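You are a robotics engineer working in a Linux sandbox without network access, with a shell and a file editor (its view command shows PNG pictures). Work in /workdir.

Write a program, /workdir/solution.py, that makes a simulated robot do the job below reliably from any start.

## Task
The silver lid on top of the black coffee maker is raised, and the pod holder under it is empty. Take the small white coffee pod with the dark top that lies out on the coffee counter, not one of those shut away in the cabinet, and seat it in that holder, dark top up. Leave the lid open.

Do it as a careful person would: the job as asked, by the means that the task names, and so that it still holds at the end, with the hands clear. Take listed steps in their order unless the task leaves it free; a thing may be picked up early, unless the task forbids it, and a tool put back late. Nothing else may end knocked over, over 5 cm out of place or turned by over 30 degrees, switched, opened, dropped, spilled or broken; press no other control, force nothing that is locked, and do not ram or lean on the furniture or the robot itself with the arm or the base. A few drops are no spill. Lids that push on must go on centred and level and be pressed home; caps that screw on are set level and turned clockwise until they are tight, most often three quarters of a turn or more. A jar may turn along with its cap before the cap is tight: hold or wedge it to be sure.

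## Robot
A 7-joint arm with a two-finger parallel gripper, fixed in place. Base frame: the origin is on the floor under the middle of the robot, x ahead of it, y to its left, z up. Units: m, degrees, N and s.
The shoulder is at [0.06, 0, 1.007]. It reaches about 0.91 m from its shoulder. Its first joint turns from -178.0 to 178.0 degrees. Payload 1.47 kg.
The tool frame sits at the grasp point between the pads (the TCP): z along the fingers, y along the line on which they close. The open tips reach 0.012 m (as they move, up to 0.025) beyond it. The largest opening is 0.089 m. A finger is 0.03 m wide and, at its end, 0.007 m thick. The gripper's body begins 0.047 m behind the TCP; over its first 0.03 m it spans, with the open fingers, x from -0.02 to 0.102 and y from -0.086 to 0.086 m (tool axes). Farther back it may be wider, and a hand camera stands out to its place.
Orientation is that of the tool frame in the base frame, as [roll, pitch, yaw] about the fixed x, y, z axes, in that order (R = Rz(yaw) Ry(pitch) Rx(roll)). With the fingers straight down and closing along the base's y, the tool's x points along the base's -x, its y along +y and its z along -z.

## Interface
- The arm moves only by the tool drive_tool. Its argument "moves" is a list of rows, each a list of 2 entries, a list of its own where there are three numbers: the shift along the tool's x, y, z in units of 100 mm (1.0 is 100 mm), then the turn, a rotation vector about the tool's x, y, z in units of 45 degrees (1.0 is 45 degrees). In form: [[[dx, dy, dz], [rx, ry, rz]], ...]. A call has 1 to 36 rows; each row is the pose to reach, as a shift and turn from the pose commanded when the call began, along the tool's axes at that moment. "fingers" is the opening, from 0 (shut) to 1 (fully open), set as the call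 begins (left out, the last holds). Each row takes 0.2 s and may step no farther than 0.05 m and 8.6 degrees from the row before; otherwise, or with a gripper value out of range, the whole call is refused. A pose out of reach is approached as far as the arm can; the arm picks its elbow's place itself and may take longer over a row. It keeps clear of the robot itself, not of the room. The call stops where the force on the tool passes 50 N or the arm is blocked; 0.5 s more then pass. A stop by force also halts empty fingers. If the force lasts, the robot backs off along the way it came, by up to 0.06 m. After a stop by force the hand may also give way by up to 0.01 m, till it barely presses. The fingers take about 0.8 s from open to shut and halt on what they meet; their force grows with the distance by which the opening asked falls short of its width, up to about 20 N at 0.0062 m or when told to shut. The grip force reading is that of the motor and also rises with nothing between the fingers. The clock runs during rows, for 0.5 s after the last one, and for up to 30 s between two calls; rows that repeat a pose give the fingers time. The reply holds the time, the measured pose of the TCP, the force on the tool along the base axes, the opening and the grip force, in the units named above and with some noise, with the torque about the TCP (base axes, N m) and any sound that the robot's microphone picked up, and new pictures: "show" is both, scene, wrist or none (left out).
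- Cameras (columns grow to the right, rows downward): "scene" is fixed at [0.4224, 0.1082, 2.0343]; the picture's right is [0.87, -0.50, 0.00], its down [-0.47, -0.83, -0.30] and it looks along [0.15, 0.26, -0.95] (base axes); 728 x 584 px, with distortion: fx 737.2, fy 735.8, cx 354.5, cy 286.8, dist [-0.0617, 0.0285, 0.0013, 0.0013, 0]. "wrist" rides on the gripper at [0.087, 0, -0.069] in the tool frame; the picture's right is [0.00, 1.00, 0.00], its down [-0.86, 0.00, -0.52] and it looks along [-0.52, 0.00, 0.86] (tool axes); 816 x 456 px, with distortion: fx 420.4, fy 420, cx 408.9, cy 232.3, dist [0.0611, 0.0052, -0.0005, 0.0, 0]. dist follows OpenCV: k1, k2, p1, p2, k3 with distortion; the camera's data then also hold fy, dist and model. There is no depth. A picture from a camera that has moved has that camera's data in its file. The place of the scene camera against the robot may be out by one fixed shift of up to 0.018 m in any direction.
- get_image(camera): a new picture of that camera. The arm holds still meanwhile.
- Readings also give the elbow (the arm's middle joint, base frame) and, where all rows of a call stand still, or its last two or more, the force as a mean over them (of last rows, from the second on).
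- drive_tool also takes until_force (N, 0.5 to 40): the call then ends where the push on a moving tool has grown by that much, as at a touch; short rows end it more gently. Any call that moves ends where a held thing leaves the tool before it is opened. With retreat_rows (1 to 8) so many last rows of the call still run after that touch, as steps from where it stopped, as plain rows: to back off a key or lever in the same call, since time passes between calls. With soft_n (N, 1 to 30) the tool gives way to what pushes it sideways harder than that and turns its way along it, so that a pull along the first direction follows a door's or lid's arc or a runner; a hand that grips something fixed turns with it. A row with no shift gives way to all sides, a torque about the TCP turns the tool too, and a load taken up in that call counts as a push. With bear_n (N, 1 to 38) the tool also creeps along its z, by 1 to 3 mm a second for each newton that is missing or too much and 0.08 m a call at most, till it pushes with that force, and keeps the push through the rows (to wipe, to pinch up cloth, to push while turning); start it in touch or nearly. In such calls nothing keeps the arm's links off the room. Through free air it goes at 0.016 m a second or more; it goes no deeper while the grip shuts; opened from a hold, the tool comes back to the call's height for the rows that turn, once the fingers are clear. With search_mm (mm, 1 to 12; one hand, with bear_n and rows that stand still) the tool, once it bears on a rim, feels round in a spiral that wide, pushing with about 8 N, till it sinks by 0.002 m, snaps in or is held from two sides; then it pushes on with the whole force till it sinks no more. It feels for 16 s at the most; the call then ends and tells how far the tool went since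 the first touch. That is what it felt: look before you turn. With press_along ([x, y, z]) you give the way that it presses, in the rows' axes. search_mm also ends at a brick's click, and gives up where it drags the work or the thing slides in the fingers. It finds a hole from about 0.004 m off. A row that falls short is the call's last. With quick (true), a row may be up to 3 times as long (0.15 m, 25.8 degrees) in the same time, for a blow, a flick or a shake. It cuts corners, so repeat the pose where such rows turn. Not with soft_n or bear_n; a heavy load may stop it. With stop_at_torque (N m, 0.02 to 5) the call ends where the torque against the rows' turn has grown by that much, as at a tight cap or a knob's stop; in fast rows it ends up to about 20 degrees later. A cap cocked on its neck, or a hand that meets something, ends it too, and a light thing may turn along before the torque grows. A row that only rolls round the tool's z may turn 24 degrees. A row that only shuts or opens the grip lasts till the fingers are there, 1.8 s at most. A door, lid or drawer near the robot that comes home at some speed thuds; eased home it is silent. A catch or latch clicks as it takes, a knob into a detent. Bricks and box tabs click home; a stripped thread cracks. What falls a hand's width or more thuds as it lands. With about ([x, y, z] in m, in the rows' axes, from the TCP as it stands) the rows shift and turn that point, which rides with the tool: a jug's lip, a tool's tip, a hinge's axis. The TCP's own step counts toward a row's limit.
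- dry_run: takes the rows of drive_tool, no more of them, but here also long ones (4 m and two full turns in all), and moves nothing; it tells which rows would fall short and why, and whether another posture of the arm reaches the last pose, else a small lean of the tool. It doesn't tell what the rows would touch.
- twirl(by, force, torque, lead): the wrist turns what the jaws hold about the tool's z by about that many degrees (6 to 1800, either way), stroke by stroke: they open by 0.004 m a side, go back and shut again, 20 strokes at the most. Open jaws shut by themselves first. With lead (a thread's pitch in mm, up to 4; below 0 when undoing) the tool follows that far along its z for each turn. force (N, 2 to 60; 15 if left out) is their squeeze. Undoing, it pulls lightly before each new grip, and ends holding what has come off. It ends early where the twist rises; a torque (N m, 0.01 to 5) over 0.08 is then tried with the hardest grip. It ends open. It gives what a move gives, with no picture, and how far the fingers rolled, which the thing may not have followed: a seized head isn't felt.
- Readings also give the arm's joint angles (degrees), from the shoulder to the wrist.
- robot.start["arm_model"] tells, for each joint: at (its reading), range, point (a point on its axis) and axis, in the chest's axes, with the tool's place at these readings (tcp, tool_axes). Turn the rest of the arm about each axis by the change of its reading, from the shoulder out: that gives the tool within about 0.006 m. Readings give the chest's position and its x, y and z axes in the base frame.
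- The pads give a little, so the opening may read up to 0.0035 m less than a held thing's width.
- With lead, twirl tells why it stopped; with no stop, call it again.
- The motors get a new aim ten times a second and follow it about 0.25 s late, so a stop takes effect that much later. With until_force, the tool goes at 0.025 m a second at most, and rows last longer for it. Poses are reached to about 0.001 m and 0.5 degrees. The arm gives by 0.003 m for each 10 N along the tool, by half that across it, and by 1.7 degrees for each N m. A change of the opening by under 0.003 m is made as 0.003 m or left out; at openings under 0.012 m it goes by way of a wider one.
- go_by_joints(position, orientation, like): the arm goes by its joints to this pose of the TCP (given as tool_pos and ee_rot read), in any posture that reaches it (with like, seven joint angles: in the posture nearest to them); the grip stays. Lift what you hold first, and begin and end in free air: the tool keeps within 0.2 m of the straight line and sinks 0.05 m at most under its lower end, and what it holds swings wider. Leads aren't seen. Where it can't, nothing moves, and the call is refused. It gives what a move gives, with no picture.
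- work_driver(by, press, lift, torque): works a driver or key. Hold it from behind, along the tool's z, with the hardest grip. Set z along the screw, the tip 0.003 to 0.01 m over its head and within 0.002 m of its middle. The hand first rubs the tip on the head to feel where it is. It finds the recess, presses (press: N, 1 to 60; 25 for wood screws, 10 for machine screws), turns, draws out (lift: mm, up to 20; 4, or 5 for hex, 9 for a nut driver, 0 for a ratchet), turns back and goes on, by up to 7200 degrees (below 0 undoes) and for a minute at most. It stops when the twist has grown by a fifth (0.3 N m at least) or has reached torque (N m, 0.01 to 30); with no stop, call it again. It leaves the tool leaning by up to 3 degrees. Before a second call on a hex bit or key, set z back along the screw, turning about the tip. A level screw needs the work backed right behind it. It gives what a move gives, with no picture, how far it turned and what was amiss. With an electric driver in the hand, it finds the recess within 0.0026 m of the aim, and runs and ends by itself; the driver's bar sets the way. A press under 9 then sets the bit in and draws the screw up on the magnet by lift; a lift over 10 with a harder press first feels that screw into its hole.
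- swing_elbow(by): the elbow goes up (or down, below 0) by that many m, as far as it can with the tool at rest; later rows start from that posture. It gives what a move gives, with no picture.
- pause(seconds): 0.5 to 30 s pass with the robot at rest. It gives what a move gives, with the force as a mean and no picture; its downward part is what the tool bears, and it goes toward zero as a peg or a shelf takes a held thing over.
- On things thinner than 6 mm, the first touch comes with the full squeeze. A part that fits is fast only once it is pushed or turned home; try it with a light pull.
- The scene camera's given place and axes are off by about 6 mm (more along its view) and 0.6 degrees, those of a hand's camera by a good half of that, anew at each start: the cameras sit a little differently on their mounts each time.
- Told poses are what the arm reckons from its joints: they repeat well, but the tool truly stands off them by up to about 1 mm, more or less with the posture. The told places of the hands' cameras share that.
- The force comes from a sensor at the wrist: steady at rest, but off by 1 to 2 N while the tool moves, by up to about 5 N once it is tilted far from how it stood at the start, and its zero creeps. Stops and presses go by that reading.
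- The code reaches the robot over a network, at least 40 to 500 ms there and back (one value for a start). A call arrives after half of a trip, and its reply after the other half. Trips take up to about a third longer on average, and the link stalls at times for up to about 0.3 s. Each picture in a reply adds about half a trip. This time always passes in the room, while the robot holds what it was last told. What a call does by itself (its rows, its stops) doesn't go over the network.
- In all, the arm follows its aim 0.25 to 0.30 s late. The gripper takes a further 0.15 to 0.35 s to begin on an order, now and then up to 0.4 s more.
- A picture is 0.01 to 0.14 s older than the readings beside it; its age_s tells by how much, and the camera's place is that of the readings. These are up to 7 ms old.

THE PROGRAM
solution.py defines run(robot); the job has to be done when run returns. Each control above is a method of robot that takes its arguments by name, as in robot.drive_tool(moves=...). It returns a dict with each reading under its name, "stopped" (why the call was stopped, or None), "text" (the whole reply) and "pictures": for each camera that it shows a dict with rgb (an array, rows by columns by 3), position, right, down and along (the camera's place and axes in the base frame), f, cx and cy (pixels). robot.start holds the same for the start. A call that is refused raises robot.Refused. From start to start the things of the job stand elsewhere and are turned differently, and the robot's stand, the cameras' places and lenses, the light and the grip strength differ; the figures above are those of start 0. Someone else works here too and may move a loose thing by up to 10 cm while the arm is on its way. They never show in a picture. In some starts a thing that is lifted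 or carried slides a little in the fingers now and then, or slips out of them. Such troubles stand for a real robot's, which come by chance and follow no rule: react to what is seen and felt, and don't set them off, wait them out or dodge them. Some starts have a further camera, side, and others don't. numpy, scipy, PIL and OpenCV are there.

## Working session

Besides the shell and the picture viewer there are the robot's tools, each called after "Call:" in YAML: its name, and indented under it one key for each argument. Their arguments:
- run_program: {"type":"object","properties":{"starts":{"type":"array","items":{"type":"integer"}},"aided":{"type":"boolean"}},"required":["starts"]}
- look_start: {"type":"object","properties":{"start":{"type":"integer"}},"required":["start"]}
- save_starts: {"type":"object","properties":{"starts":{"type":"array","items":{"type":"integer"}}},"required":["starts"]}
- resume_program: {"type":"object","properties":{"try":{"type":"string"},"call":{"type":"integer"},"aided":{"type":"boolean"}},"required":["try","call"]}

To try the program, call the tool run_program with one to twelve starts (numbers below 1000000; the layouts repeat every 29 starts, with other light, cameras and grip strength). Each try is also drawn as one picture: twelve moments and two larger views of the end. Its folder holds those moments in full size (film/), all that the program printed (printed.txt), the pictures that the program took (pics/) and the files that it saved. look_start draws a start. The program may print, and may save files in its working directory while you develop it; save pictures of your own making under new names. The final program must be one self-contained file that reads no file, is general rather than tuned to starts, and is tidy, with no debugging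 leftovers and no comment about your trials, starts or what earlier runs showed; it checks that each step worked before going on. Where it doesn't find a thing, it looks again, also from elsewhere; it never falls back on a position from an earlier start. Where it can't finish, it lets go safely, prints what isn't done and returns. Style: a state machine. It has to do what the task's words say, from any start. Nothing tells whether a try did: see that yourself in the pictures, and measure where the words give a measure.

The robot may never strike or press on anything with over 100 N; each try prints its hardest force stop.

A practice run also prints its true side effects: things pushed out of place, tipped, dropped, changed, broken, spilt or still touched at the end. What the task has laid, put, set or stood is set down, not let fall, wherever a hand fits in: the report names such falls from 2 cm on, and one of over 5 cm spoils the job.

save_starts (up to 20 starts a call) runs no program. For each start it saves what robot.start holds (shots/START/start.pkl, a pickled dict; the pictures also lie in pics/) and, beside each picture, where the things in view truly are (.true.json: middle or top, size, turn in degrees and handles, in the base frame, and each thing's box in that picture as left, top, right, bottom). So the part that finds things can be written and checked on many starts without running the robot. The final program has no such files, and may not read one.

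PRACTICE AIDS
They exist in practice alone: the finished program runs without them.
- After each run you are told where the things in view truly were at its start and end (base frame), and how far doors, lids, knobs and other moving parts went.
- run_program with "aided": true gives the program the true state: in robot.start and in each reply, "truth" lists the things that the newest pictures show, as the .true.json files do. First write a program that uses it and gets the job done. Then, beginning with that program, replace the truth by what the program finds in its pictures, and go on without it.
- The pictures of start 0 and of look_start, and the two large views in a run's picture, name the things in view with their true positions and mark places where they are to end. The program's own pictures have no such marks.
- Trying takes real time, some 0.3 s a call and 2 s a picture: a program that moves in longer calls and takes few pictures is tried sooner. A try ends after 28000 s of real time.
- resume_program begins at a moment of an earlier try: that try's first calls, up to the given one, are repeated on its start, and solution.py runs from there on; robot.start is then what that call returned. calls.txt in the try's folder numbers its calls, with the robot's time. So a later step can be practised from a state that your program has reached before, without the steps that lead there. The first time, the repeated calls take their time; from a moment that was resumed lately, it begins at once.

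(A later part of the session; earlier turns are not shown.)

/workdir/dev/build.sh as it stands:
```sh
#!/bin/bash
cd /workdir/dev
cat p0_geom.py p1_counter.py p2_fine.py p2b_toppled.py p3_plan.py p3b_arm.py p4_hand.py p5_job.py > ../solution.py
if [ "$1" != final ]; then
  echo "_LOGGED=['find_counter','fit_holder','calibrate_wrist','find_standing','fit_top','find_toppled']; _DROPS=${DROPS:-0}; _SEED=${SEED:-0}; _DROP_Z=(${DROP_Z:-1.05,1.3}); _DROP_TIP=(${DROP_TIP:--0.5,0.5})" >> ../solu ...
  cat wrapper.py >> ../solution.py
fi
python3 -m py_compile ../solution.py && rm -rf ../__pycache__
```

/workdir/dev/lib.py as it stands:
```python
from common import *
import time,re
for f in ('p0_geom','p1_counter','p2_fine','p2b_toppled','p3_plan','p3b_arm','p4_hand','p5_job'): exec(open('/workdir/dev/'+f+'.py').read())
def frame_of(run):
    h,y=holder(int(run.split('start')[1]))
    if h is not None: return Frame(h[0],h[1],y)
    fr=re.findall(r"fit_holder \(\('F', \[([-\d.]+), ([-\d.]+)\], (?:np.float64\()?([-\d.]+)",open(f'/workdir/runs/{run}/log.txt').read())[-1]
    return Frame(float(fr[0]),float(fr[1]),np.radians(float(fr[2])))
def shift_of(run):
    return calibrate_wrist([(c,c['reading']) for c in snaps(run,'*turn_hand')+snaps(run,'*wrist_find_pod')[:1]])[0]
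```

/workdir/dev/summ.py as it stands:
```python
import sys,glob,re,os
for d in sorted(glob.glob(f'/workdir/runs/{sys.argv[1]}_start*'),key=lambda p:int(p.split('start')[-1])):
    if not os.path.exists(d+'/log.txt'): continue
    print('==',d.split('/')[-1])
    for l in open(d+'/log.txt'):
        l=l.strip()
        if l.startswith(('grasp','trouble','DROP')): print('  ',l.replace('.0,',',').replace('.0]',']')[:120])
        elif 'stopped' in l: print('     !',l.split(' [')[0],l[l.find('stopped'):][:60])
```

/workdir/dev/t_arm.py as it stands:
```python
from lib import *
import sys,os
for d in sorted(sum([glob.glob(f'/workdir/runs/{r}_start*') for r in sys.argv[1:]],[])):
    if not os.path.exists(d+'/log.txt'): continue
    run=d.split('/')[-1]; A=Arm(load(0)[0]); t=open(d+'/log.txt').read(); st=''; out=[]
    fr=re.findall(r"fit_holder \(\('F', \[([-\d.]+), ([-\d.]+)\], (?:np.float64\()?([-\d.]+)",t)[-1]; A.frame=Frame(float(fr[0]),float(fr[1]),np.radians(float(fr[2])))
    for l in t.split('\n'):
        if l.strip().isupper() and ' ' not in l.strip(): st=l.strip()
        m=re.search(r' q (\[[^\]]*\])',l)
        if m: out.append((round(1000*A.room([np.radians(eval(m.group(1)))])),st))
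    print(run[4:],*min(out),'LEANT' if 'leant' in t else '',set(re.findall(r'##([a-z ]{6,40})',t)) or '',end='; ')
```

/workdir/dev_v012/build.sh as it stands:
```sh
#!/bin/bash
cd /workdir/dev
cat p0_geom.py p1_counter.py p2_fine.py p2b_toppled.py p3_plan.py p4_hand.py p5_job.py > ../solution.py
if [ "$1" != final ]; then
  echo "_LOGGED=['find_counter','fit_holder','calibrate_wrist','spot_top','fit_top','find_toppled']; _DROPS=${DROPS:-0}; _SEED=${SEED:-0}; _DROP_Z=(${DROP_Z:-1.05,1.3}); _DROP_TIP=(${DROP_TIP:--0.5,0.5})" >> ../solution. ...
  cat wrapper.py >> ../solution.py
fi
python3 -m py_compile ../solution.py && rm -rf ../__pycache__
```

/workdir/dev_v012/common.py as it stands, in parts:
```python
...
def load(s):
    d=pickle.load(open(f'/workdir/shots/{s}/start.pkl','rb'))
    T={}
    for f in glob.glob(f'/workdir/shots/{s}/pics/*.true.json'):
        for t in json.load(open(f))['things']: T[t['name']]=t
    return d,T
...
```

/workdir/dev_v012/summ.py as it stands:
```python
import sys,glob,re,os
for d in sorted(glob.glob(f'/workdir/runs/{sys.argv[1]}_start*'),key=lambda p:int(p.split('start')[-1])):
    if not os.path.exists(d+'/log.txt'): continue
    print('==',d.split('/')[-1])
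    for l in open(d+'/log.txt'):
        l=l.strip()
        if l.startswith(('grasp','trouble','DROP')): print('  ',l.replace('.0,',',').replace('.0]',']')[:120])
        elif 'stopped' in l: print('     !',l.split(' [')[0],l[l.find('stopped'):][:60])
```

Call:
run_program:
  starts: [27,12,25,3,16,21]
  aided: true

```text
start 27: the program ran to its end; ended at 188 s after 98 calls; force stops 0; side effects: none; picture: runs/021_start27/film.png
truly, at the start (base frame, m): coffee pod middle [0.528, 0.165, 0.926], turned -64.0 degrees; pod holder top [0.652, 0.365, 1.2], turned -45.0 degrees; toothpick jar middle [0.311, 0.269, 0.953], turned -45.0 degrees; oven light switch middle [0.436, -0.021, 0.828], slid to -0.0 (shut 0.0, open 0.014); front left burner knob middle [0.486, -0.073, 0.838], turned to 0.0 degrees (shut 0.0, open 200.0); front left burner grate middle [0.656, -0.006, 0.932], turned -45.0 degrees
truly, at the end (base frame, m): coffee pod middle [0.652, 0.363, 1.216], turned 159.0 degrees; pod holder top [0.652, 0.365, 1.2], turned -45.0 degrees; coffee stop key middle [0.496, 0.411, 1.239], slid to -0.0 (shut 0.0, open 0.003); cup key middle [0.475, 0.432, 1.239], slid to -0.0 (shut 0.0, open 0.003); pot key middle [0.454, 0.454, 1.239], slid to -0.0 (shut 0.0, open 0.003); pod lid middle [0.691, 0.412, 1.323], turned to 85.0 degrees (shut 0.0, open 85.0); filter drawer middle [0.531, 0.457, 1.177], slid to 0.0 (shut 0.0, open 0.125); coffee maker middle [0.636, 0.46, 1.086], turned -45.0 degrees; coffee carafe middle [0.538, 0.462, 1.011], turned 55.0 degrees; water tank middle [0.77, 0.431, 1.102], turned -45.0 degrees; toothpick jar middle [0.311, 0.269, 0.953], turned -45.0 degrees; house rules magnet middle [0.183, 0.453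, 1.455], turned 45.0 degrees; mug middle [0.341, 0.447, 0.961], turned -70.0 degrees; coffee measure middle [0.499, 0.654, 1.136], turned -45.0 degrees
truly, parts that move: oven light switch slides from 0 (shut) to 14 (open) mm: -0 at the start, -0 to -0 on the way, -0 at the end; front left burner knob turns from 0 (shut) to 200 (open) degrees: 0 at the start, 0 to 0 on the way, 0 at the end; coffee stop key slides from 0 (shut) to 3 (open) mm: -0 at the start, -0 to -0 on the way, -0 at the end; cup key slides from 0 (shut) to 3 (open) mm: -0 at the start, -0 to -0 on the way, -0 at the end; pot key slides from 0 (shut) to 3 (open) mm: -0 at the start, -0 to -0 on the way, -0 at the end; filter drawer slides from 0 (shut) to 125 (open) mm: 0 at the start, 0 to 0 on the way, 0 at the end; pod lid turns from 0 (shut) to 85 (open) degrees: 85 at the start, 85 to 85 on the way, 85 at the end; oven timer dial turns from 0 (shut) to 270 (open) degrees: 0 at the start, 0 to 0 on the way, 0 at the end
The pod is seated in the holder, dark top up.
{'approach[the pod was no longer seen in i': 1} 2 []

start 12: the program ran to its end; ended at 95 s after 54 calls; force stops 0; side effects: none; picture: runs/021_start12/film.png
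truly, at the start (base frame, m): coffee pod middle [0.556, 0.186, 0.926], turned 40.0 degrees; pod holder top [0.723, 0.436, 1.2], turned -45.0 degrees; oven light switch middle [0.507, 0.05, 0.828], slid to -0.0 (shut 0.0, open 0.014)
truly, at the end (base frame, m): coffee pod middle [0.722, 0.432, 1.216], turned 38.0 degrees; pod holder top [0.723, 0.436, 1.2], turned -45.0 degrees; coffee stop key middle [0.567, 0.482, 1.239], slid to -0.0 (shut 0.0, open 0.003); cup key middle [0.546, 0.503, 1.239], slid to -0.0 (shut 0.0, open 0.003); pot key middle [0.524, 0.524, 1.239], slid to -0.0 (shut 0.0, open 0.003); pod lid middle [0.761, 0.483, 1.323], turned to 85.0 degrees (shut 0.0, open 85.0); filter drawer middle [0.601, 0.528, 1.177], slid to 0.0 (shut 0.0, open 0.125); coffee maker middle [0.706, 0.531, 1.086], turned -45.0 degrees; coffee carafe middle [0.609, 0.533, 1.011], turned 55.0 degrees; water tank middle [0.841, 0.501, 1.102], turned -45.0 degrees; toothpick jar middle [0.382, 0.339, 0.953], turned -45.0 degrees; house rules magnet middle [0.254, 0.524, 1.455], turned 45.0 degrees; mug middle [0.412, 0.518, 0.961], turned -70.0 degrees
truly, parts that move: oven light switch slides from 0 (shut) to 14 (open) mm: -0 at the start, -0 to -0 on the way, -0 at the end; coffee stop key slides from 0 (shut) to 3 (open) mm: -0 at the start, -0 to -0 on the way, -0 at the end; cup key slides from 0 (shut) to 3 (open) mm: -0 at the start, -0 to -0 on the way, -0 at the end; pot key slides from 0 (shut) to 3 (open) mm: -0 at the start, -0 to -0 on the way, -0 at the end; filter drawer slides from 0 (shut) to 125 (open) mm: 0 at the start, 0 to 0 on the way, 0 at the end; pod lid turns from 0 (shut) to 85 (open) degrees: 85 at the start, 85 to 85 on the way,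 85 at the end; oven timer dial turns from 0 (shut) to 270 (open) degrees: 0 at the start, 0 to 0 on the way, 0 at the end; front left burner knob turns from 0 (shut) to 200 (open) degrees: 0 at the start, 0 to 0 on the way, 0 at the end
The pod is seated in the holder, dark top up.
{} 0 []

start 25: the program ran to its end; ended at 158 s after 97 calls; force stops 0; side effects: none; picture: runs/021_start25/film.png
truly, at the start (base frame, m): coffee pod middle [0.099, 0.654, 0.926], turned -61.0 degrees; pod holder top [0.203, 0.819, 1.2], turned 0.0 degrees
truly, at the end (base frame, m): coffee pod middle [0.204, 0.817, 1.216], turned 143.0 degrees; pod holder top [0.203, 0.819, 1.2], turned 0.0 degrees; coffee stop key middle [0.06, 0.742, 1.239], slid to -0.0 (shut 0.0, open 0.003); cup key middle [0.03, 0.742, 1.239], slid to -0.0 (shut 0.0, open 0.003); pot key middle [0.0, 0.742, 1.239], slid to -0.0 (shut 0.0, open 0.003); pod lid middle [0.197, 0.88, 1.323], turned to 85.0 degrees (shut 0.0, open 85.0); filter drawer middle [0.052, 0.798, 1.177], slid to 0.0 (shut 0.0, open 0.125); coffee maker middle [0.124, 0.875, 1.086], turned 0.0 degrees; coffee carafe middle [0.054, 0.807, 1.011], turned 100.0 degrees; water tank middle [0.24, 0.949, 1.102], turned 0.0 degrees; toothpick jar middle [0.03, 0.51, 0.953], turned 0.0 degrees; house rules magnet middle [-0.191, 0.55, 1.455], turned 90.0 degrees; mug middle [-0.075, 0.657, 0.961], turned -25.0 degrees; coffee measure middle [-0.11, 0.915, 1.136], turned 0.0 degrees
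truly, parts that move: coffee stop key slides from 0 (shut) to 3 (open) mm: -0 at the start, -0 to -0 on the way, -0 at the end; cup key slides from 0 (shut) to 3 (open) mm: -0 at the start, -0 to -0 on the way, -0 at the end; pot key slides from 0 (shut) to 3 (open) mm: -0 at the start, -0 to -0 on the way, -0 at the end; filter drawer slides from 0 (shut) to 125 (open) mm: 0 at the start, 0 to 0 on the way, 0 at the end; pod lid turns from 0 (shut) to 85 (open) degrees: 85 at the start, 85 to 85 on the way, 85 at the end; oven timer dial turns from 0 (shut) to 270 (open) degrees: 0 at the start, 0 to 0 on the way, 0 at the end; oven light switch slides from 0 (shut) to 14 (open) mm: -0 at the start, -0 to -0 on the way, -0 at the end; front left burner knob turns from 0 (shut) to 200 (open) degrees: 0 at the start, 0 to 0 on the way, 0 at the end
The pod is seated in the holder, dark top up.
{} 2 []

start 3: the program ran to its end; ended at 143 s after 72 calls; force stops 0; side effects: none; picture: runs/021_start3/film.png
truly, at the start (base frame, m): coffee pod middle [0.427, 0.163, 0.926], turned 43.0 degrees; pod holder top [0.687, 0.4, 1.2], turned -45.0 degrees; toothpick jar middle [0.346, 0.304, 0.953], turned -45.0 degrees; oven light switch middle [0.471, 0.014, 0.828], slid to -0.0 (shut 0.0, open 0.014); front left burner knob middle [0.521, -0.038, 0.838], turned to 0.0 degrees (shut 0.0, open 200.0)
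truly, at the end (base frame, m): coffee pod middle [0.687, 0.399, 1.216], turned 121.0 degrees; pod holder top [0.687, 0.4, 1.2], turned -45.0 degrees; coffee stop key middle [0.531, 0.447, 1.239], slid to -0.0 (shut 0.0, open 0.003); cup key middle [0.51, 0.468, 1.239], slid to -0.0 (shut 0.0, open 0.003); pot key middle [0.489, 0.489, 1.239], slid to -0.0 (shut 0.0, open 0.003); pod lid middle [0.726, 0.447, 1.323], turned to 85.0 degrees (shut 0.0, open 85.0); filter drawer middle [0.566, 0.492, 1.177], slid to 0.0 (shut 0.0, open 0.125); coffee maker middle [0.671, 0.496, 1.086], turned -45.0 degrees; coffee carafe middle [0.574, 0.497, 1.011], turned 55.0 degrees; water tank middle [0.805, 0.466, 1.102], turned -45.0 degrees; toothpick jar middle [0.346, 0.304, 0.953], turned -45.0 degrees; house rules magnet middle [0.219, 0.488, 1.455], turned 45.0 degrees; mug middle [0.376, 0.482, 0.961], turned -70.0 degrees; coffee measure middle [0.534, 0.689, 1.136], turned -45.0 degrees
truly, parts that move: oven light switch slides from 0 (shut) to 14 (open) mm: -0 at the start, -0 to -0 on the way, -0 at the end; front left burner knob turns from 0 (shut) to 200 (open) degrees: 0 at the start, 0 to 0 on the way, 0 at the end; coffee stop key slides from 0 (shut) to 3 (open) mm: -0 at the start, -0 to -0 on the way, -0 at the end; cup key slides from 0 (shut) to 3 (open) mm: -0 at the start, -0 to -0 on the way, -0 at the end; pot key slides from 0 (shut) to 3 (open) mm: -0 at the start, -0 to -0 on the way, -0 at the end; filter drawer slides from 0 (shut) to 125 (open) mm: 0 at the start, 0 to 0 on the way, 0 at the end; pod lid turns from 0 (shut) to 85 (open) degrees: 85 at the start, 85 to 85 on the way, 85 at the end; oven timer dial turns from 0 (shut) to 270 (open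) degrees: 0 at the start, 0 to 0 on the way, 0 at the end
The pod is seated in the holder, dark top up.
{} 1 []

start 16: the program ran to its end; ended at 102 s after 56 calls; force stops 0; side effects: none; picture: runs/021_start16/film.png
truly, at the start (base frame, m): coffee pod middle [0.433, 0.317, 0.926], turned 119.0 degrees; pod holder top [0.687, 0.4, 1.2], turned -45.0 degrees; toothpick jar middle [0.346, 0.304, 0.953], turned -45.0 degrees; oven light switch middle [0.471, 0.014, 0.828], slid to -0.0 (shut 0.0, open 0.014); front left burner knob middle [0.521, -0.038, 0.838], turned to 0.0 degrees (shut 0.0, open 200.0)
truly, at the end (base frame, m): coffee pod middle [0.685, 0.399, 1.216], turned 103.0 degrees; pod holder top [0.687, 0.4, 1.2], turned -45.0 degrees; coffee stop key middle [0.531, 0.447, 1.239], slid to -0.0 (shut 0.0, open 0.003); cup key middle [0.51, 0.468, 1.239], slid to -0.0 (shut 0.0, open 0.003); pot key middle [0.489, 0.489, 1.239], slid to -0.0 (shut 0.0, open 0.003); pod lid middle [0.726, 0.447, 1.323], turned to 85.0 degrees (shut 0.0, open 85.0); filter drawer middle [0.566, 0.492, 1.177], slid to 0.0 (shut 0.0, open 0.125); coffee maker middle [0.671, 0.496, 1.086], turned -45.0 degrees; coffee carafe middle [0.574, 0.497, 1.011], turned 55.0 degrees; water tank middle [0.805, 0.466, 1.102], turned -45.0 degrees; toothpick jar middle [0.346, 0.304, 0.953], turned -45.0 degrees; house rules magnet middle [0.219, 0.488, 1.455], turned 45.0 degrees; mug middle [0.376, 0.482, 0.961], turned -70.0 degrees; coffee measure middle [0.534, 0.689, 1.136], turned -45.0 degrees
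truly, parts that move: oven light switch slides from 0 (shut) to 14 (open) mm: -0 at the start, -0 to -0 on the way, -0 at the end; front left burner knob turns from 0 (shut) to 200 (open) degrees: 0 at the start, 0 to 0 on the way, 0 at the end; coffee stop key slides from 0 (shut) to 3 (open) mm: -0 at the start, -0 to -0 on the way, -0 at the end; cup key slides from 0 (shut) to 3 (open) mm: -0 at the start, -0 to -0 on the way, -0 at the end; pot key slides from 0 (shut) to 3 (open) mm: -0 at the start, -0 to -0 on the way, -0 at the end; filter drawer slides from 0 (shut) to 125 (open) mm: 0 at the start, 0 to 0 on the way, 0 at the end; pod lid turns from 0 (shut) to 85 (open) degrees: 85 at the start, 85 to 85 on the way, 85 at the end; oven timer dial turns from 0 (shut) to 270 (open) degrees: 0 at the start, 0 to 0 on the way, 0 at the end
The pod is seated in the holder, dark top up.
{} 0 []

start 21: the program ran to its end; ended at 135 s after 75 calls; force stops 0; side effects: none; picture: runs/021_start21/film.png
truly, at the start (base frame, m): coffee pod middle [0.535, 0.267, 0.926], turned -156.0 degrees; pod holder top [0.652, 0.365, 1.2], turned -45.0 degrees; toothpick jar middle [0.311, 0.269, 0.953], turned -45.0 degrees; oven light switch middle [0.436, -0.021, 0.828], slid to -0.0 (shut 0.0, open 0.014); front left burner knob middle [0.486, -0.073, 0.838], turned to 0.0 degrees (shut 0.0, open 200.0); front left burner grate middle [0.656, -0.006, 0.932], turned -45.0 degrees; coffee stop key middle [0.496, 0.411, 1.239], slid to -0.0 (shut 0.0, open 0.003)
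truly, at the end (base frame, m): coffee pod middle [0.651, 0.364, 1.216], turned 110.0 degrees; pod holder top [0.652, 0.365, 1.2], turned -45.0 degrees; coffee stop key middle [0.496, 0.411, 1.239], slid to -0.0 (shut 0.0, open 0.003); cup key middle [0.475, 0.432, 1.239], slid to -0.0 (shut 0.0, open 0.003); pot key middle [0.454, 0.454, 1.239], slid to -0.0 (shut 0.0, open 0.003); pod lid middle [0.691, 0.412, 1.323], turned to 85.0 degrees (shut 0.0, open 85.0); filter drawer middle [0.531, 0.457, 1.177], slid to 0.0 (shut 0.0, open 0.125); coffee maker middle [0.636, 0.46, 1.086], turned -45.0 degrees; coffee carafe middle [0.538, 0.462, 1.011], turned 55.0 degrees; water tank middle [0.77, 0.431, 1.102], turned -45.0 degrees; toothpick jar middle [0.311, 0.269, 0.953], turned -45.0 degrees; house rules magnet middle [0.183, 0.453, 1.455], turned 45.0 degrees; mug middle [0.341, 0.447, 0.961], turned -70.0 degrees; coffee measure middle [0.499, 0.654, 1.136], turned -45.0 degrees
truly, parts that move: oven light switch slides from 0 (shut) to 14 (open) mm: -0 at the start, -0 to -0 on the way, -0 at the end; front left burner knob turns from 0 (shut) to 200 (open) degrees: 0 at the start, 0 to 0 on the way, 0 at the end; coffee stop key slides from 0 (shut) to 3 (open) mm: -0 at the start, -0 to -0 on the way, -0 at the end; cup key slides from 0 (shut) to 3 (open) mm: -0 at the start, -0 to -0 on the way, -0 at the end; pot key slides from 0 (shut) to 3 (open) mm: -0 at the start, -0 to -0 on the way, -0 at the end; filter drawer slides from 0 (shut) to 125 (open) mm: 0 at the start, 0 to 0 on the way, 0 at the end; pod lid turns from 0 (shut) to 85 (open) degrees: 85 at the start, 85 to 85 on the way, 85 at the end; oven timer dial turns from 0 (shut) to 270 (open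) degrees: 0 at the start, 0 to 0 on the way, 0 at the end
The pod is seated in the holder, dark top up.
{} 1 []
```

```bash
cd /workdir/dev && python3 summ.py 021 && python3 t_arm.py 021 2>&1 | tail -12
```

```text
== 021_start3
   grasp [-17, -353] lean 0  by 24 34 sq
   DROP at [-10, -180, 1032]
   grasp [6, -194] lean 77 -110 by -110 97 sq -> [-9, -257] 8 26
     ! 44 t 93.8 stopped in row 12: the force on the tool changed by as much 
   grasp [-12, -253] lean 0  by -2 34 sq
== 021_start12
   grasp [56, -294] lean 0  by -25 31 sq
   DROP at [46, -314, 999]
   grasp [11, -318] lean 0  by 1 31 sq
== 021_start16
   grasp [-119, -237] lean 0  by 62 34 sq
   DROP at [-10, -180, 1026]
   grasp [16, -224] lean 0  by -20 34 sq
== 021_start21
   grasp [-13, -151] lean 0  by 0 34 sq
   DROP at [-10, -180, 999]
   grasp [2, -213] lean 77 -138 by 42 38 sq -> [-9, -289] -46 97
     ! 49 t 90.2 stopped in row 12: the force on the tool changed by as much 
   grasp [-6, -282] lean 0  by 24 34 sq
== 021_start25
   grasp [-104, -165] lean 0  by 19 19 sq
   DROP at [-11, -180, 996]
   grasp [25, -228] lean 77 -106 by -76 72 ASKEW -> [-10, -289] 10 72
   grasp [-8, -291] lean 77 -18 by -18 97 sq -> [-12, -297] -15 26
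     ! 66 t 112.4 stopped in row 12: the force on the tool changed by as much 
   grasp [-9, -294] lean 0  by -7 19 sq
== 021_start27
   grasp [54, -229] lean 0  by -3 34 sq
   DROP at [-10, -180, 1000]
   grasp [-33, -265] lean 180  by -39 97 sq -> [-9, -263] 6 26
   trouble: the pod was no longer seen in its place
   grasp [-102, -236] lean 180  by 38 26 sq -> [-1, -253] -109 97
   grasp [-2, -255] lean 77 65 by 62 88 sq -> [-11, -252] 6 26
   grasp [-9, -258] lean 0  by 18 34 sq
start12 12 APPROACH  ; start16 91 FIND_POD  ; start21 51 TURN_HAND  ; start25 45 FIND_POD  ; start27 61 APPROACH  ; start3 50 APPROACH  ; 
```

View /workdir/runs/021_start27/film.png

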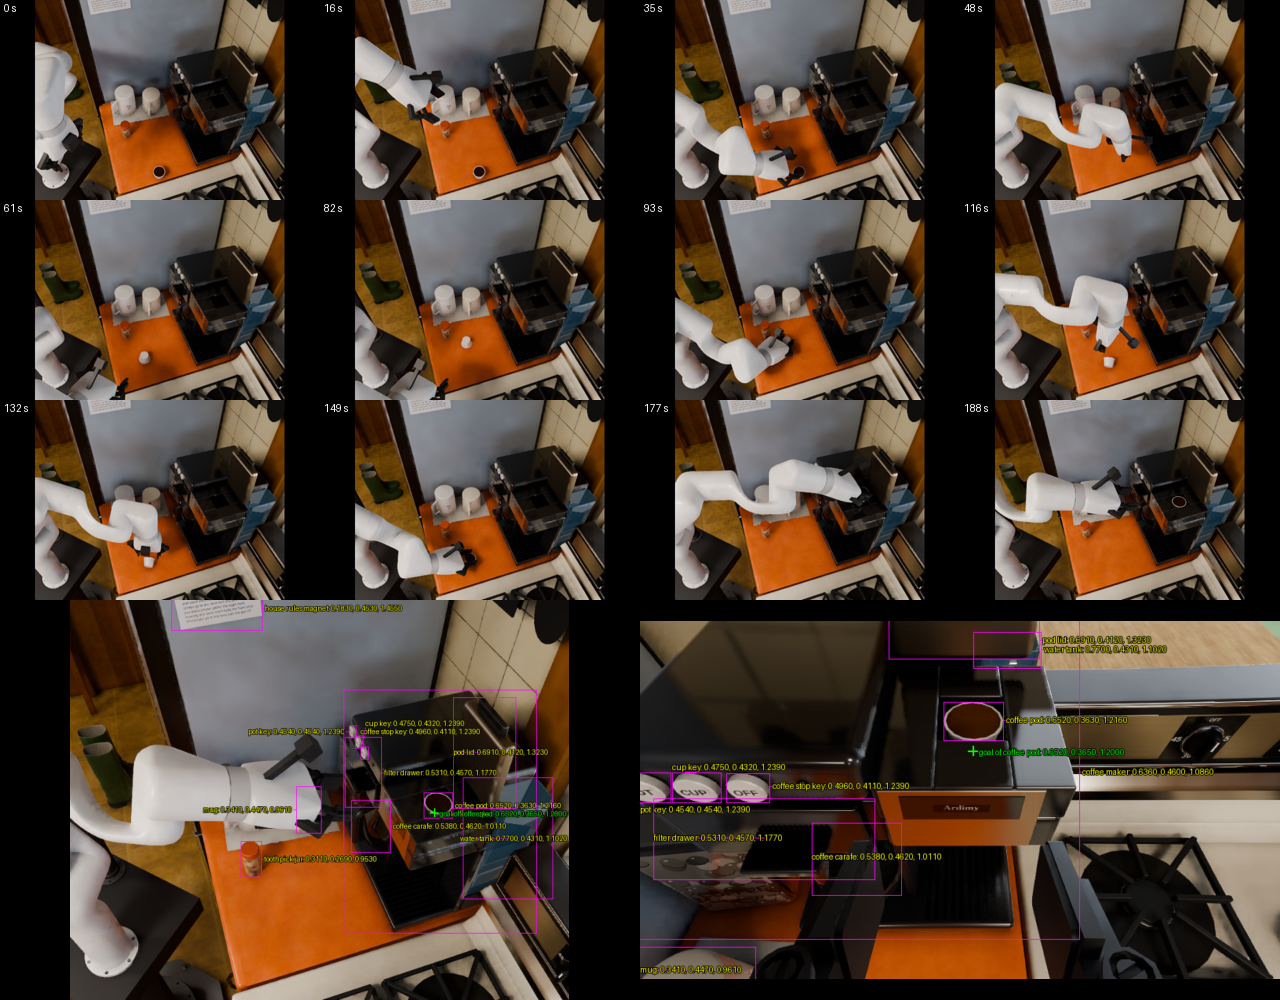

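```bash
cd /workdir/dev && cat t_arm.py; cut -c1-230 ../runs/021_start12/log.txt | sed -n 14,62p
```

```text
from lib import *
import sys,os
for d in sorted(sum([glob.glob(f'/workdir/runs/{r}_start*') for r in sys.argv[1:]],[])):
    if not os.path.exists(d+'/log.txt'): continue
    run=d.split('/')[-1]; A=Arm(load(0)[0]); t=open(d+'/log.txt').read(); st=''; out=[]
    fr=re.findall(r"fit_holder \(\('F', \[([-\d.]+), ([-\d.]+)\], (?:np.float64\()?([-\d.]+)",t)[-1]; A.frame=Frame(float(fr[0]),float(fr[1]),np.radians(float(fr[2])))
    for l in t.split('\n'):
        if l.strip().isupper() and ' ' not in l.strip(): st=l.strip()
        m=re.search(r' q (\[[^\]]*\])',l)
        if m: out.append((round(1000*A.room([np.radians(eval(m.group(1)))])),st))
    print(run[4:],*min(out),'LEANT' if 'leant' in t else '',set(re.findall(r'##([a-z ]{6,40})',t)) or '',end='; ')
      fit_holder (('F', [0.7211, 0.4344], np.float64(-44.5)), 1.1292) 0.1s
   9 t 21.5 [0.6718, 0.3855, 1.2906] [180.0, -68.0, 45.5] F [-1.1, 0.0, 0.1] gap 0.0887 0.0 q [29, 14, 3, 81, 36, 22, -40] elb [0.16, 0.06, 1.28] 
   10 snap 2 wrist [([0.556, 0.186, 0.926], 0)]
      fit_holder (('F', [0.7222, 0.4354], np.float64(-44.1)), 1.0602) 0.0s
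   11 dry would fall short: row 1 (row 1: the arm is stretched; short by 0.008 m and 1.0 degrees; another posture of the
   12 dry every row is in reach
   13 t 24.3 [0.5892, 0.3124, 1.2995] [180.0, -68.1, 45.4] F [-1.4, 0.1, 0.5] gap 0.0887 0.0 q [26, -8, 3, 104, 44, 23, -48] elb [0.07, 0.01, 1.3] 
FIND_POD
   14 t 27.1 [0.5221, 0.073, 1.1398] [-180.0, -57.0, 90.8] F [-1.1, 0.2, -0.4] gap 0.0887 0.1 q [15, 2, -32, 101, 54, 98, -111] elb [0.12, -0.01, 1.3] 
   15 snap 3 wrist [([0.556, 0.186, 0.926], 0)]
      calibrate_wrist ([-0.003, 0.0003, 0.0025], 0.542) 0.3s
      fit_top ([0.5578, 0.1882, 0.9358], [0.0069, 0.0282, 0.9996]) 0.0s
      find_standing (('Pod', [0.5569, 0.1852, 0.9265], 0, 0), 1.0) 0.1s
      fit_top None 0.0s
      find_standing (None, 0.0) 0.1s
      fit_top None 0.0s
      find_standing (None, 0.0) 0.1s
   16 t 30.5 [0.5225, 0.073, 1.1399] [-179.9, -56.9, 90.7] F [-1.1, -0.1, 0.1] gap 0.0887 0.1 q [-10, 2, -7, 101, 54, 98, -111] elb [0.12, -0.02, 1.3] 
   17 dry every row is in reach
   grasp [56.0, -294.0] lean 0  by -25 31 sq
APPROACH
   18 t 34.2 [0.5032, 0.166, 1.1131] [-179.7, -59.0, 20.2] F [-1.1, 0.2, -0.1] gap 0.0887 0.1 q [-16, -39, 38, 145, 74, 16, -56] elb [-0.08, 0.07, 1.26] 
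   19 snap 4 wrist [([0.556, 0.186, 0.926], 0)]
      calibrate_wrist ([-0.0033, 0.0004, 0.0024], 0.4957) 0.4s
      fit_top ([0.5578, 0.1857, 0.9363], [0.0215, 0.0194, 0.9996]) 0.0s
      find_standing (('Pod', [0.5562, 0.1851, 0.9265], 0, 0), 1.0) 0.1s
   20 t 37.2 [0.537, 0.1774, 0.9985] [-179.8, -59.1, 20.3] F [-1.2, 0.3, 0.4] gap 0.0699 0.1 q [-37, -22, 62, 138, 132, 10, -114] elb [0.02, 0.09, 1.29] 
   21 snap 5 wrist [([0.556, 0.186, 0.926], 0)]
      fit_top ([0.5563, 0.1862, 0.9418], [0.0026, 0.0108, 0.9999]) 0.0s
      find_standing (('Pod', [0.556, 0.1861, 0.9265], 0, 0), 1.0) 0.1s
   22 t 40.6 [0.5502, 0.1834, 0.9531] [-179.9, -59.1, 20.3] F [-1.2, 0.1, 0.1] gap 0.0699 0.1 q [-57, -24, 81, 137, 144, 17, -123] elb [0.04, 0.12, 1.28] 
   23 snap 6 wrist [([0.556, 0.186, 0.926], 0)]
      fit_top ([0.5563, 0.1861, 0.9426], [0.0167, 0.0167, 0.9997]) 0.0s
      find_standing (('Pod', [0.5562, 0.186, 0.9265], 0, 0), 0.8577) 0.1s
GRIP
   24 t 42.0 [0.5493, 0.1842, 0.9527] [-179.8, -59.0, 20.3] F [-1.1, 0.1, 0.3] gap 0.0699 0.1 q [-57, -24, 81, 137, 144, 16, -123] elb [0.04, 0.12, 1.28] 
   25 t 44.5 [0.5494, 0.1842, 0.9528] [-179.8, -59.0, 20.2] F [-1.1, 0.2, 0.4] gap 0.0477 18.8 q [-57, -24, 81, 137, 144, 16, -123] elb [0.04, 0.12, 1.28] 
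   26 t 46.1 [0.5364, 0.1787, 0.9988] [-179.8, -59.0, 20.2] F [-1.0, 0.2, -0.1] gap 0.0477 18.7 q [-36, -22, 62, 138, 132, 10, -114] elb [0.02, 0.09, 1.29] 
CARRY
   27 t 48.2 [0.5363, 0.1786, 0.9988] [174.3, -35.4, 28.2] F [-0.9, 0.2, 0.0] gap 0.0477 18.4 q [-32, -21, 53, 139, 38, 21, -33] elb [0.02, 0.07, 1.29] 
   DROP at [46.0, -314.0, 999.0]
   28 t 50.4 [0.5362, 0.1787, 0.999] [174.2, -35.4, 28.2] F [-0.6, 0.4, 0.2] gap 0.0524 0.0 q [-32, -21, 53, 139, 37, 21, -33] elb [0.02, 0.08, 1.29] 
   held None ('F', [0.7222, 0.4354], np.float64(-44.3))
BACK_OFF
   29 t 52.6 [0.5362, 0.1786, 0.999] [174.2, -35.4, 28.2] F [-0.5, 0.3, 0.0] gap 0.0705 0.0 q [-32, -21, 53, 139, 37, 21, -33] elb [0.02, 0.08, 1.29] 
   30 t 54.6 [0.5023, 0.1664, 1.1124] [174.2, -35.4, 28.2] F [-0.7, 0.2, -0.2] gap 0.0705 0.1 q [-25, -34, 38, 131, 34, 44, -30] elb [-0.05, 0.08, 1.27] 
FIND_POD
   31 t 58.1 [0.5217, 0.0716, 1.1406] [179.8, -57.0, 90.7] F [-1.2, 0.3, -0.1] gap 0.0887 0.1 q [-12, 1, -6, 102, 54, 97, -111] elb [0.12, -0.02, 1.3] 
   32 snap 7 wrist [([0.508, 0.201, 0.926], 0)]
```

```bash
cd /workdir/dev && grep -n "snap\|FIND_POD\|APPROACH\|trouble" ../runs/021_start27/log.txt | cut -c1-150 | sed -n 1,45p
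```

```text
9:   6 snap 0 wrist [([0.528, 0.165, 0.926], 0)]
13:   8 snap 1 wrist [([0.528, 0.165, 0.926], 0)]
16:   10 snap 2 wrist [([0.528, 0.165, 0.926], 0)]
20:FIND_POD
24:   16 snap 3 wrist [([0.528, 0.165, 0.926], 0)]
34:APPROACH
36:   19 snap 4 wrist [([0.528, 0.165, 0.926], 0)]
41:   21 snap 5 wrist [([0.528, 0.165, 0.926], 0)]
45:   23 snap 6 wrist [([0.528, 0.165, 0.926], 0)]
61:FIND_POD
63:   33 snap 7 wrist [([0.44, 0.202, 0.927], 180)]
76:APPROACH
78:   36 snap 8 wrist [([0.44, 0.202, 0.927], 180)]
81:   38 snap 9 wrist [([0.412, 0.271, 0.927], 180)]
82:   trouble: the pod was no longer seen in its place
86:FIND_POD
88:   42 snap 10 wrist [([0.412, 0.271, 0.927], 180)]
102:APPROACH
104:   46 snap 11 wrist [([0.412, 0.271, 0.927], 180)]
107:   48 snap 12 wrist [([0.412, 0.271, 0.927], 180)]
123:FIND_POD
125:   61 snap 13 wrist [([0.47, 0.186, 0.93], 77)]
138:APPROACH
140:   64 snap 14 wrist [([0.47, 0.186, 0.93], 77)]
143:   66 snap 15 wrist [([0.47, 0.186, 0.93], 77)]
157:FIND_POD
159:   77 snap 16 wrist [([0.463, 0.19, 0.926], 0)]
169:APPROACH
171:   80 snap 17 wrist [([0.463, 0.19, 0.926], 0)]
176:   82 snap 18 wrist [([0.463, 0.19, 0.926], 0)]
180:   84 snap 19 wrist [([0.463, 0.19, 0.926], 0)]
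189:   89 snap 20 wrist [([0.521, 0.249, 1.273], 0)]
195:   91 snap 21 wrist [([0.652, 0.366, 1.262], 2)]
204:   97 snap 22 wrist [([0.652, 0.363, 1.216], 0)]
```

```bash
cd /workdir/dev && sed -n 76,86p ../runs/021_start27/log.txt | cut -c1-220; python3 - <<'E'
import pickle,glob,numpy as np
from PIL import Image
ims=[pickle.load(open(glob.glob(f'/workdir/runs/021_start27/snap_{k:02d}*')[0],'rb'))['pictures']['wrist']['rgb'] for k in (8,9)]
Image.fromarray(np.hstack(ims).astype('uint8')).resize((1224,342)).save('/tmp/mv.png')
E
```

```text
APPROACH
   35 t 65.3 [0.4376, 0.2023, 1.1] [-179.9, 6.9, 5.7] F [0.2, 0.0, -0.1] gap 0.0884 0.1 q [-23, -6, 47, 98, 6, 92, 18] elb [0.08, 0.03, 1.3] 
   36 snap 8 wrist [([0.44, 0.202, 0.927], 180)]
      calibrate_wrist ([0.0012, 0.0027, 0.0012], 0.4422) 0.3s
   37 t 68.0 [0.4373, 0.2034, 0.9835] [-180.0, 7.1, 5.6] F [0.1, 0.1, 0.0] gap 0.0696 0.1 q [-22, -5, 47, 116, 6, 74, 18] elb [0.08, 0.03, 1.3] 
   38 snap 9 wrist [([0.412, 0.271, 0.927], 180)]
   trouble: the pod was no longer seen in its place
BACK_OFF
   39 t 69.9 [0.4373, 0.2033, 0.9839] [-180.0, 7.0, 5.6] F [0.1, 0.1, -0.3] gap 0.0696 0.0 q [-22, -5, 47, 116, 6, 73, 18] elb [0.08, 0.03, 1.3] 
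   40 t 71.9 [0.4368, 0.2029, 1.099] [-180.0, 7.0, 5.6] F [0.4, -0.5, -0.3] gap 0.0696 0.1 q [-21, -6, 45, 98, 6, 92, 18] elb [0.08, 0.03, 1.3] 
FIND_POD
```

View /tmp/mv.png

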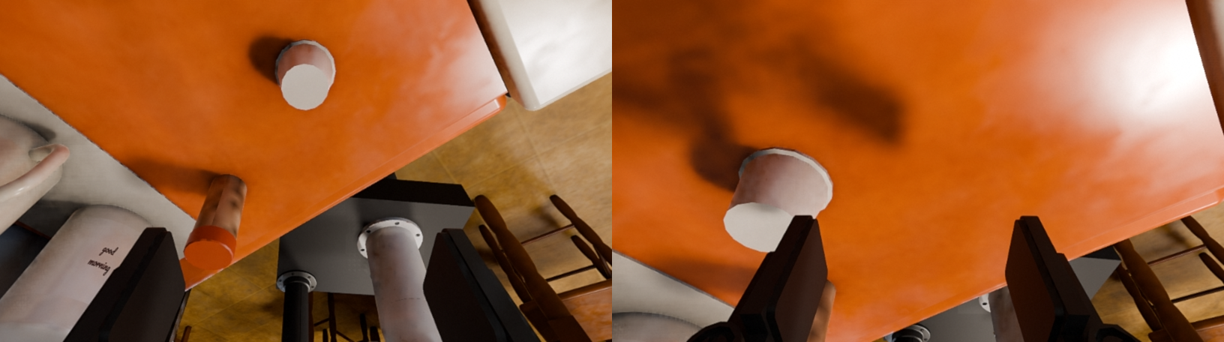

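```bash
cd /workdir/dev && python3 t_arm.py 013 014 015 016 017 018 019 020 021 2>&1 | tr ';' '\n' | awk 'NF' | sort -k2 -n | head -24
```

```text
 start0 -60 BACK_OFF  
 start3 -40 FIND_POD  
 start7 -30 APPROACH  
 start1 -23 BACK_OFF  
 start8 -20 PUT_BACK  
 start1 -11 APPROACH  
start0 -5 TURN_HAND  
 start0 -2 TURN_HAND  
 start0 -2 TURN_HAND  
 start2 1 APPROACH  
 start11 3 TURN_HAND  
 start12 12 APPROACH  
 start5 18 APPROACH  
 start3 28 APPROACH  
 start9 33 APPROACH  
 start4 43 FIND_POD  
 start25 45 FIND_POD  
 start10 47 TURN_HAND  
 start4 48 APPROACH  
 start3 50 APPROACH  
 start21 51 TURN_HAND  
 start27 54 TURN_HAND  
 start27 61 APPROACH  
 start25 79 FIND_POD  
```

```bash
cd /workdir/dev && cat fake.py | head -90; cat t_sim.py | head -30
```

```text
"""Kinematics-only stand-in: real planner, true perception."""
import lib
from lib import *
G=lib.__dict__
class Refused(Exception): pass
class Fake:
    Refused=Refused
    def __init__(s,start):
        s.start,s.T=load(start); s.arm=Arm(s.start); s.q=np.radians(s.start['joint angles']); s.gap=.0888; s.force=0
        h,y=holder(start)
        s.F=Frame(h[0],h[1],y) if h is not None else Frame(*np.array([np.array(s.T['toothpick jar']['centre'])-Frame(0,0,-np.pi/4).to_base([-.173,-.309,0])])[0,:2],-np.pi/4)
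        s.arm.frame=s.F; s.log=[]; s.state=''; s.held=None; s.short=0
        s.pod=Pod(np.array(s.T['coffee pod']['centre']),UP,COUNTER_Z)
    def reading(s,stopped=None):
        P,A,pos,rot=s.arm.chain(s.q)
        return {'tool_pos':pos.tolist(),'ee_rot':Rotation.from_matrix(rot).as_euler('xyz',degrees=True).tolist(),'joint angles':np.degrees(s.q).tolist(),'finger_gap':s.gap,'grasp_force':s.force,'stopped':stopped,'elbow':P[3].tolist(),'text':''}
    def path(s,moves):
        _,_,pos,rot=s.arm.chain(s.q); W=[(pos+rot@np.array(a)*.1,rot@Rotation.from_rotvec(np.array(b)*np.pi/4).as_matrix()) for a,b in moves]
        h=Hand.__new__(Hand); h.pos,h.rot=pos,rot; poses=[p for p in h.line(W) for _ in (0,1)]; Q=s.arm.follow(s.q,poses); Q,poses=Q[1::2],poses[1::2]
        for k,(q,p) in enumerate(zip(Q,poses)):
            if np.any(q<s.arm.range[:,0]) or np.any(q>s.arm.range[:,1]) or q[3]<np.radians(22) or np.linalg.norm(s.arm.chain(q)[2]-p[0])>.004: return Q[:k],False
        return Q,True
    def dry_run(s,moves): return {'text':'' if s.path(moves)[1] else 'would fall short'}
    def go(s,Q,tag=''):
        if len(Q): s.q=Q[-1]; s.log.append((s.arm.room(Q),s.state+tag,np.degrees(s.q).round().astype(int).tolist()))
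    def drive_tool(s,moves,fingers=None,**k):
        _,_,pos,rot=s.arm.chain(s.q)
        if fingers is not None:
            s.gap=fingers*.089; s.force=0
            if s.gap<.046: s.gap+=.004; s.force=18; s.held=rot.T@(s.pod.centre-pos),rot.T@s.pod.axis
            elif s.held:
                c,a=pos+rot@s.held[0],rot@s.held[1]; s.held=None; lean=np.degrees(np.arccos(np.clip(a[2],-1,1))); hd=np.arctan2(a[1],a[0])
                if c[2]>1.1: s.pod=Pod(c,UP,DECK_Z)
                else: s.pod=make_pod(c,0 if lean<35 else 180 if lean>140 else 77,hd)
        Q,ok=s.path(moves); s.go(Q)
        if not ok: s.short+=1; s.log.append((1,s.state+' SHORT',np.degrees(s.q).round().astype(int).tolist()))
        return s.reading(None if ok else 'short')
    def go_by_joints(s,position,orientation,like):
        pose=tool_pose({'tool_pos':position,'ee_rot':orientation}); q=np.radians(like); h=Hand.__new__(Hand); h.pos,h.rot=s.arm.chain(q)[2:]
        q=s.arm.follow(q,h.line([pose])+[pose]*3)[-1]; Q=list(np.linspace(s.q,q,11)); s.dev=max(getattr(s,'dev',0),max(np.linalg.norm(s.arm.chain(x)[2]-pose[0]) for x in Q)); s.go(Q,' joints'); return s.reading()
    def get_image(s,camera): return {'pictures':s.start['pictures']}
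def make_pod(c,lean,hd,ground=COUNTER_Z):
    l=np.radians(lean); return Pod(np.array([c[0],c[1],ground+(SIDE_HEIGHT if lean==77 else POD_HEIGHT/2)]),np.sin(l)*level(hd)+np.cos(l)*UP,ground)
def clutter_for(R,pod):
    C=Clutter.__new__(Clutter); C.frame,C.balls=R.F,hand_balls(); C.corner=np.array([-.57,-.57])
    g=lattice(np.arange(300)*.003-.57,np.arange(250)*.003-.57); taken=np.zeros(g.shape[:2],bool)
    for x,y,r in ((-.173,-.309,.022),(-.19,-.30,.022),(-.31,-.29,.075),(-.28,-.16,.075),(-.24,-.22,.03)): taken|=np.linalg.norm(g-[x,y],axis=-1)<r
    C.distance=ndimage.distance_transform_edt(~taken)*.003; return C
def simulate(R):
    job=Job(R); real=G['Clutter']; seq=[]
    G['find_counter']=lambda v:R.F; G['fit_counter']=lambda v,f:(R.F,1); G['fit_holder']=lambda v,f,s:(R.F,1)
    G['Clutter']=lambda views,frame,pod:clutter_for(R,pod); G['print']=lambda *a:None
    job.look=lambda calibrate=False:None; job.pod_on=lambda v,s:R.pod; job.pod_again=lambda v,p,l:R.pod
    job.pod_in_hand=lambda:(R.held[0]+R.held[1]*POD_HEIGHT/2,R.held[1]); job.top_near=lambda v,p,r:(p,UP)
    carry=job.carry
    def dropping():
        if not getattr(R,'drops',None): return carry()
        job.hand.move(*job.hand.line(job.way_on)[:3]); job.hand.set_gap(.06); R.pod=R.drops.pop(); return State.BACK_OFF
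    job.carry=dropping
    for st in State:
        if st is not State.DONE:
            def g(f=getattr(job,st.name.lower()),n=st.name.lower()): R.state=n; seq.append(n); return f()
            setattr(job,st.name.lower(),g)
    job.run(); G['Clutter']=real
    return 'give_up' not in seq,seq,job
def nominal(s):
    R=Fake(s); t=time.process_time(); first=R.arm.room([R.q]); ok,seq,job=simulate(R); m=min(R.log[1:])
    return (s,ok,seq.count('set_down'),'first %.0f %.0f'%(first*1000,R.log[0][0]*1000),'min %.0f'%(m[0]*1000),m[1],dict(collections.Counter(l[1] for l in R.log if ' ' in l[1])),'q3',min(l[2][2] for l in R.log),max(l[2][2] for l in R.log),'dev %.0f'%(1000*getattr(R,'dev',0)),'%.1fs'%(time.process_time()-t))
if __name__=='__main__':
    from multiprocessing import Pool
    with Pool(2) as p:
        for r in p.map(nominal,range(29)): print(*r)
from lib import *
exec(open('p3b_arm.py').read())
import sys
def line(a,wps,step=.035):
    poses,(pos,rot)=[],a
    for npos,nrot in wps:
        turn=turn_between(rot,nrot); count=max(np.linalg.norm(npos-pos)/step,np.linalg.norm(turn)/np.radians(6),1)
        for s in np.linspace(0,1,int(np.ceil(count))+1)[1:]: poses.append((pos+s*(npos-pos),rot@Rotation.from_rotvec(s*turn).as_matrix()))
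        pos,rot=npos,nrot
    return poses
class Sim:
    def __init__(s,start):
        s.d,s.T=load(start); s.arm=Arm(s.d); s.q=np.radians(s.d['joint angles']); s.pose=tool_pose(s.d); s.log=[]
        h,y=holder(start)
        if h is None:
            s.F=find_counter([View(p) for k,p in s.d['pictures'].items() if k!='wrist'])
        else: s.F=Frame(h[0],h[1],y)
    def room(s,Q):
        P=np.vstack([s.arm.links(q) for q in Q]); E=s.F.from_base(P)
        apart=np.maximum(np.maximum(FIXTURES[:,::2]-E[:,None],E[:,None]-FIXTURES[:,1::2]),0)
        return np.linalg.norm(P[:,:2]-MAST,axis=1).min()-MAST_RADIUS-LINK_RADIUS, np.linalg.norm(apart,axis=-1).min()-LINK_RADIUS
    def move(s,name,*w):
        Q=s.arm.follow(s.q,line(s.pose,w)); s.q=Q[-1]; s.pose=w[-1]; s.log.append((name,*s.room(Q),np.degrees(s.q).round()))
    def top(s,name='top'):
        Q=[]
        for k in range(150): s.q=s.arm.step(s.q,s.pose,1.0); Q.append(s.q)
        s.log.append((name,*s.room(Q[::4]),np.degrees(s.q).round()))
    def P(s,place,heading=0,tilt=22): return s.F.to_base(place),hand_rotation(s.F.inward+np.radians(heading),np.radians(tilt))
    def turn(s,r=.33,h=.27,home=HOME,tilt=50):
        home=s.F.to_base(home); sh=s.arm.shoulder; pos,rot=s.pose
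```

```bash
cd /workdir/dev && ./build.sh && echo ok
```

```text
ok
```

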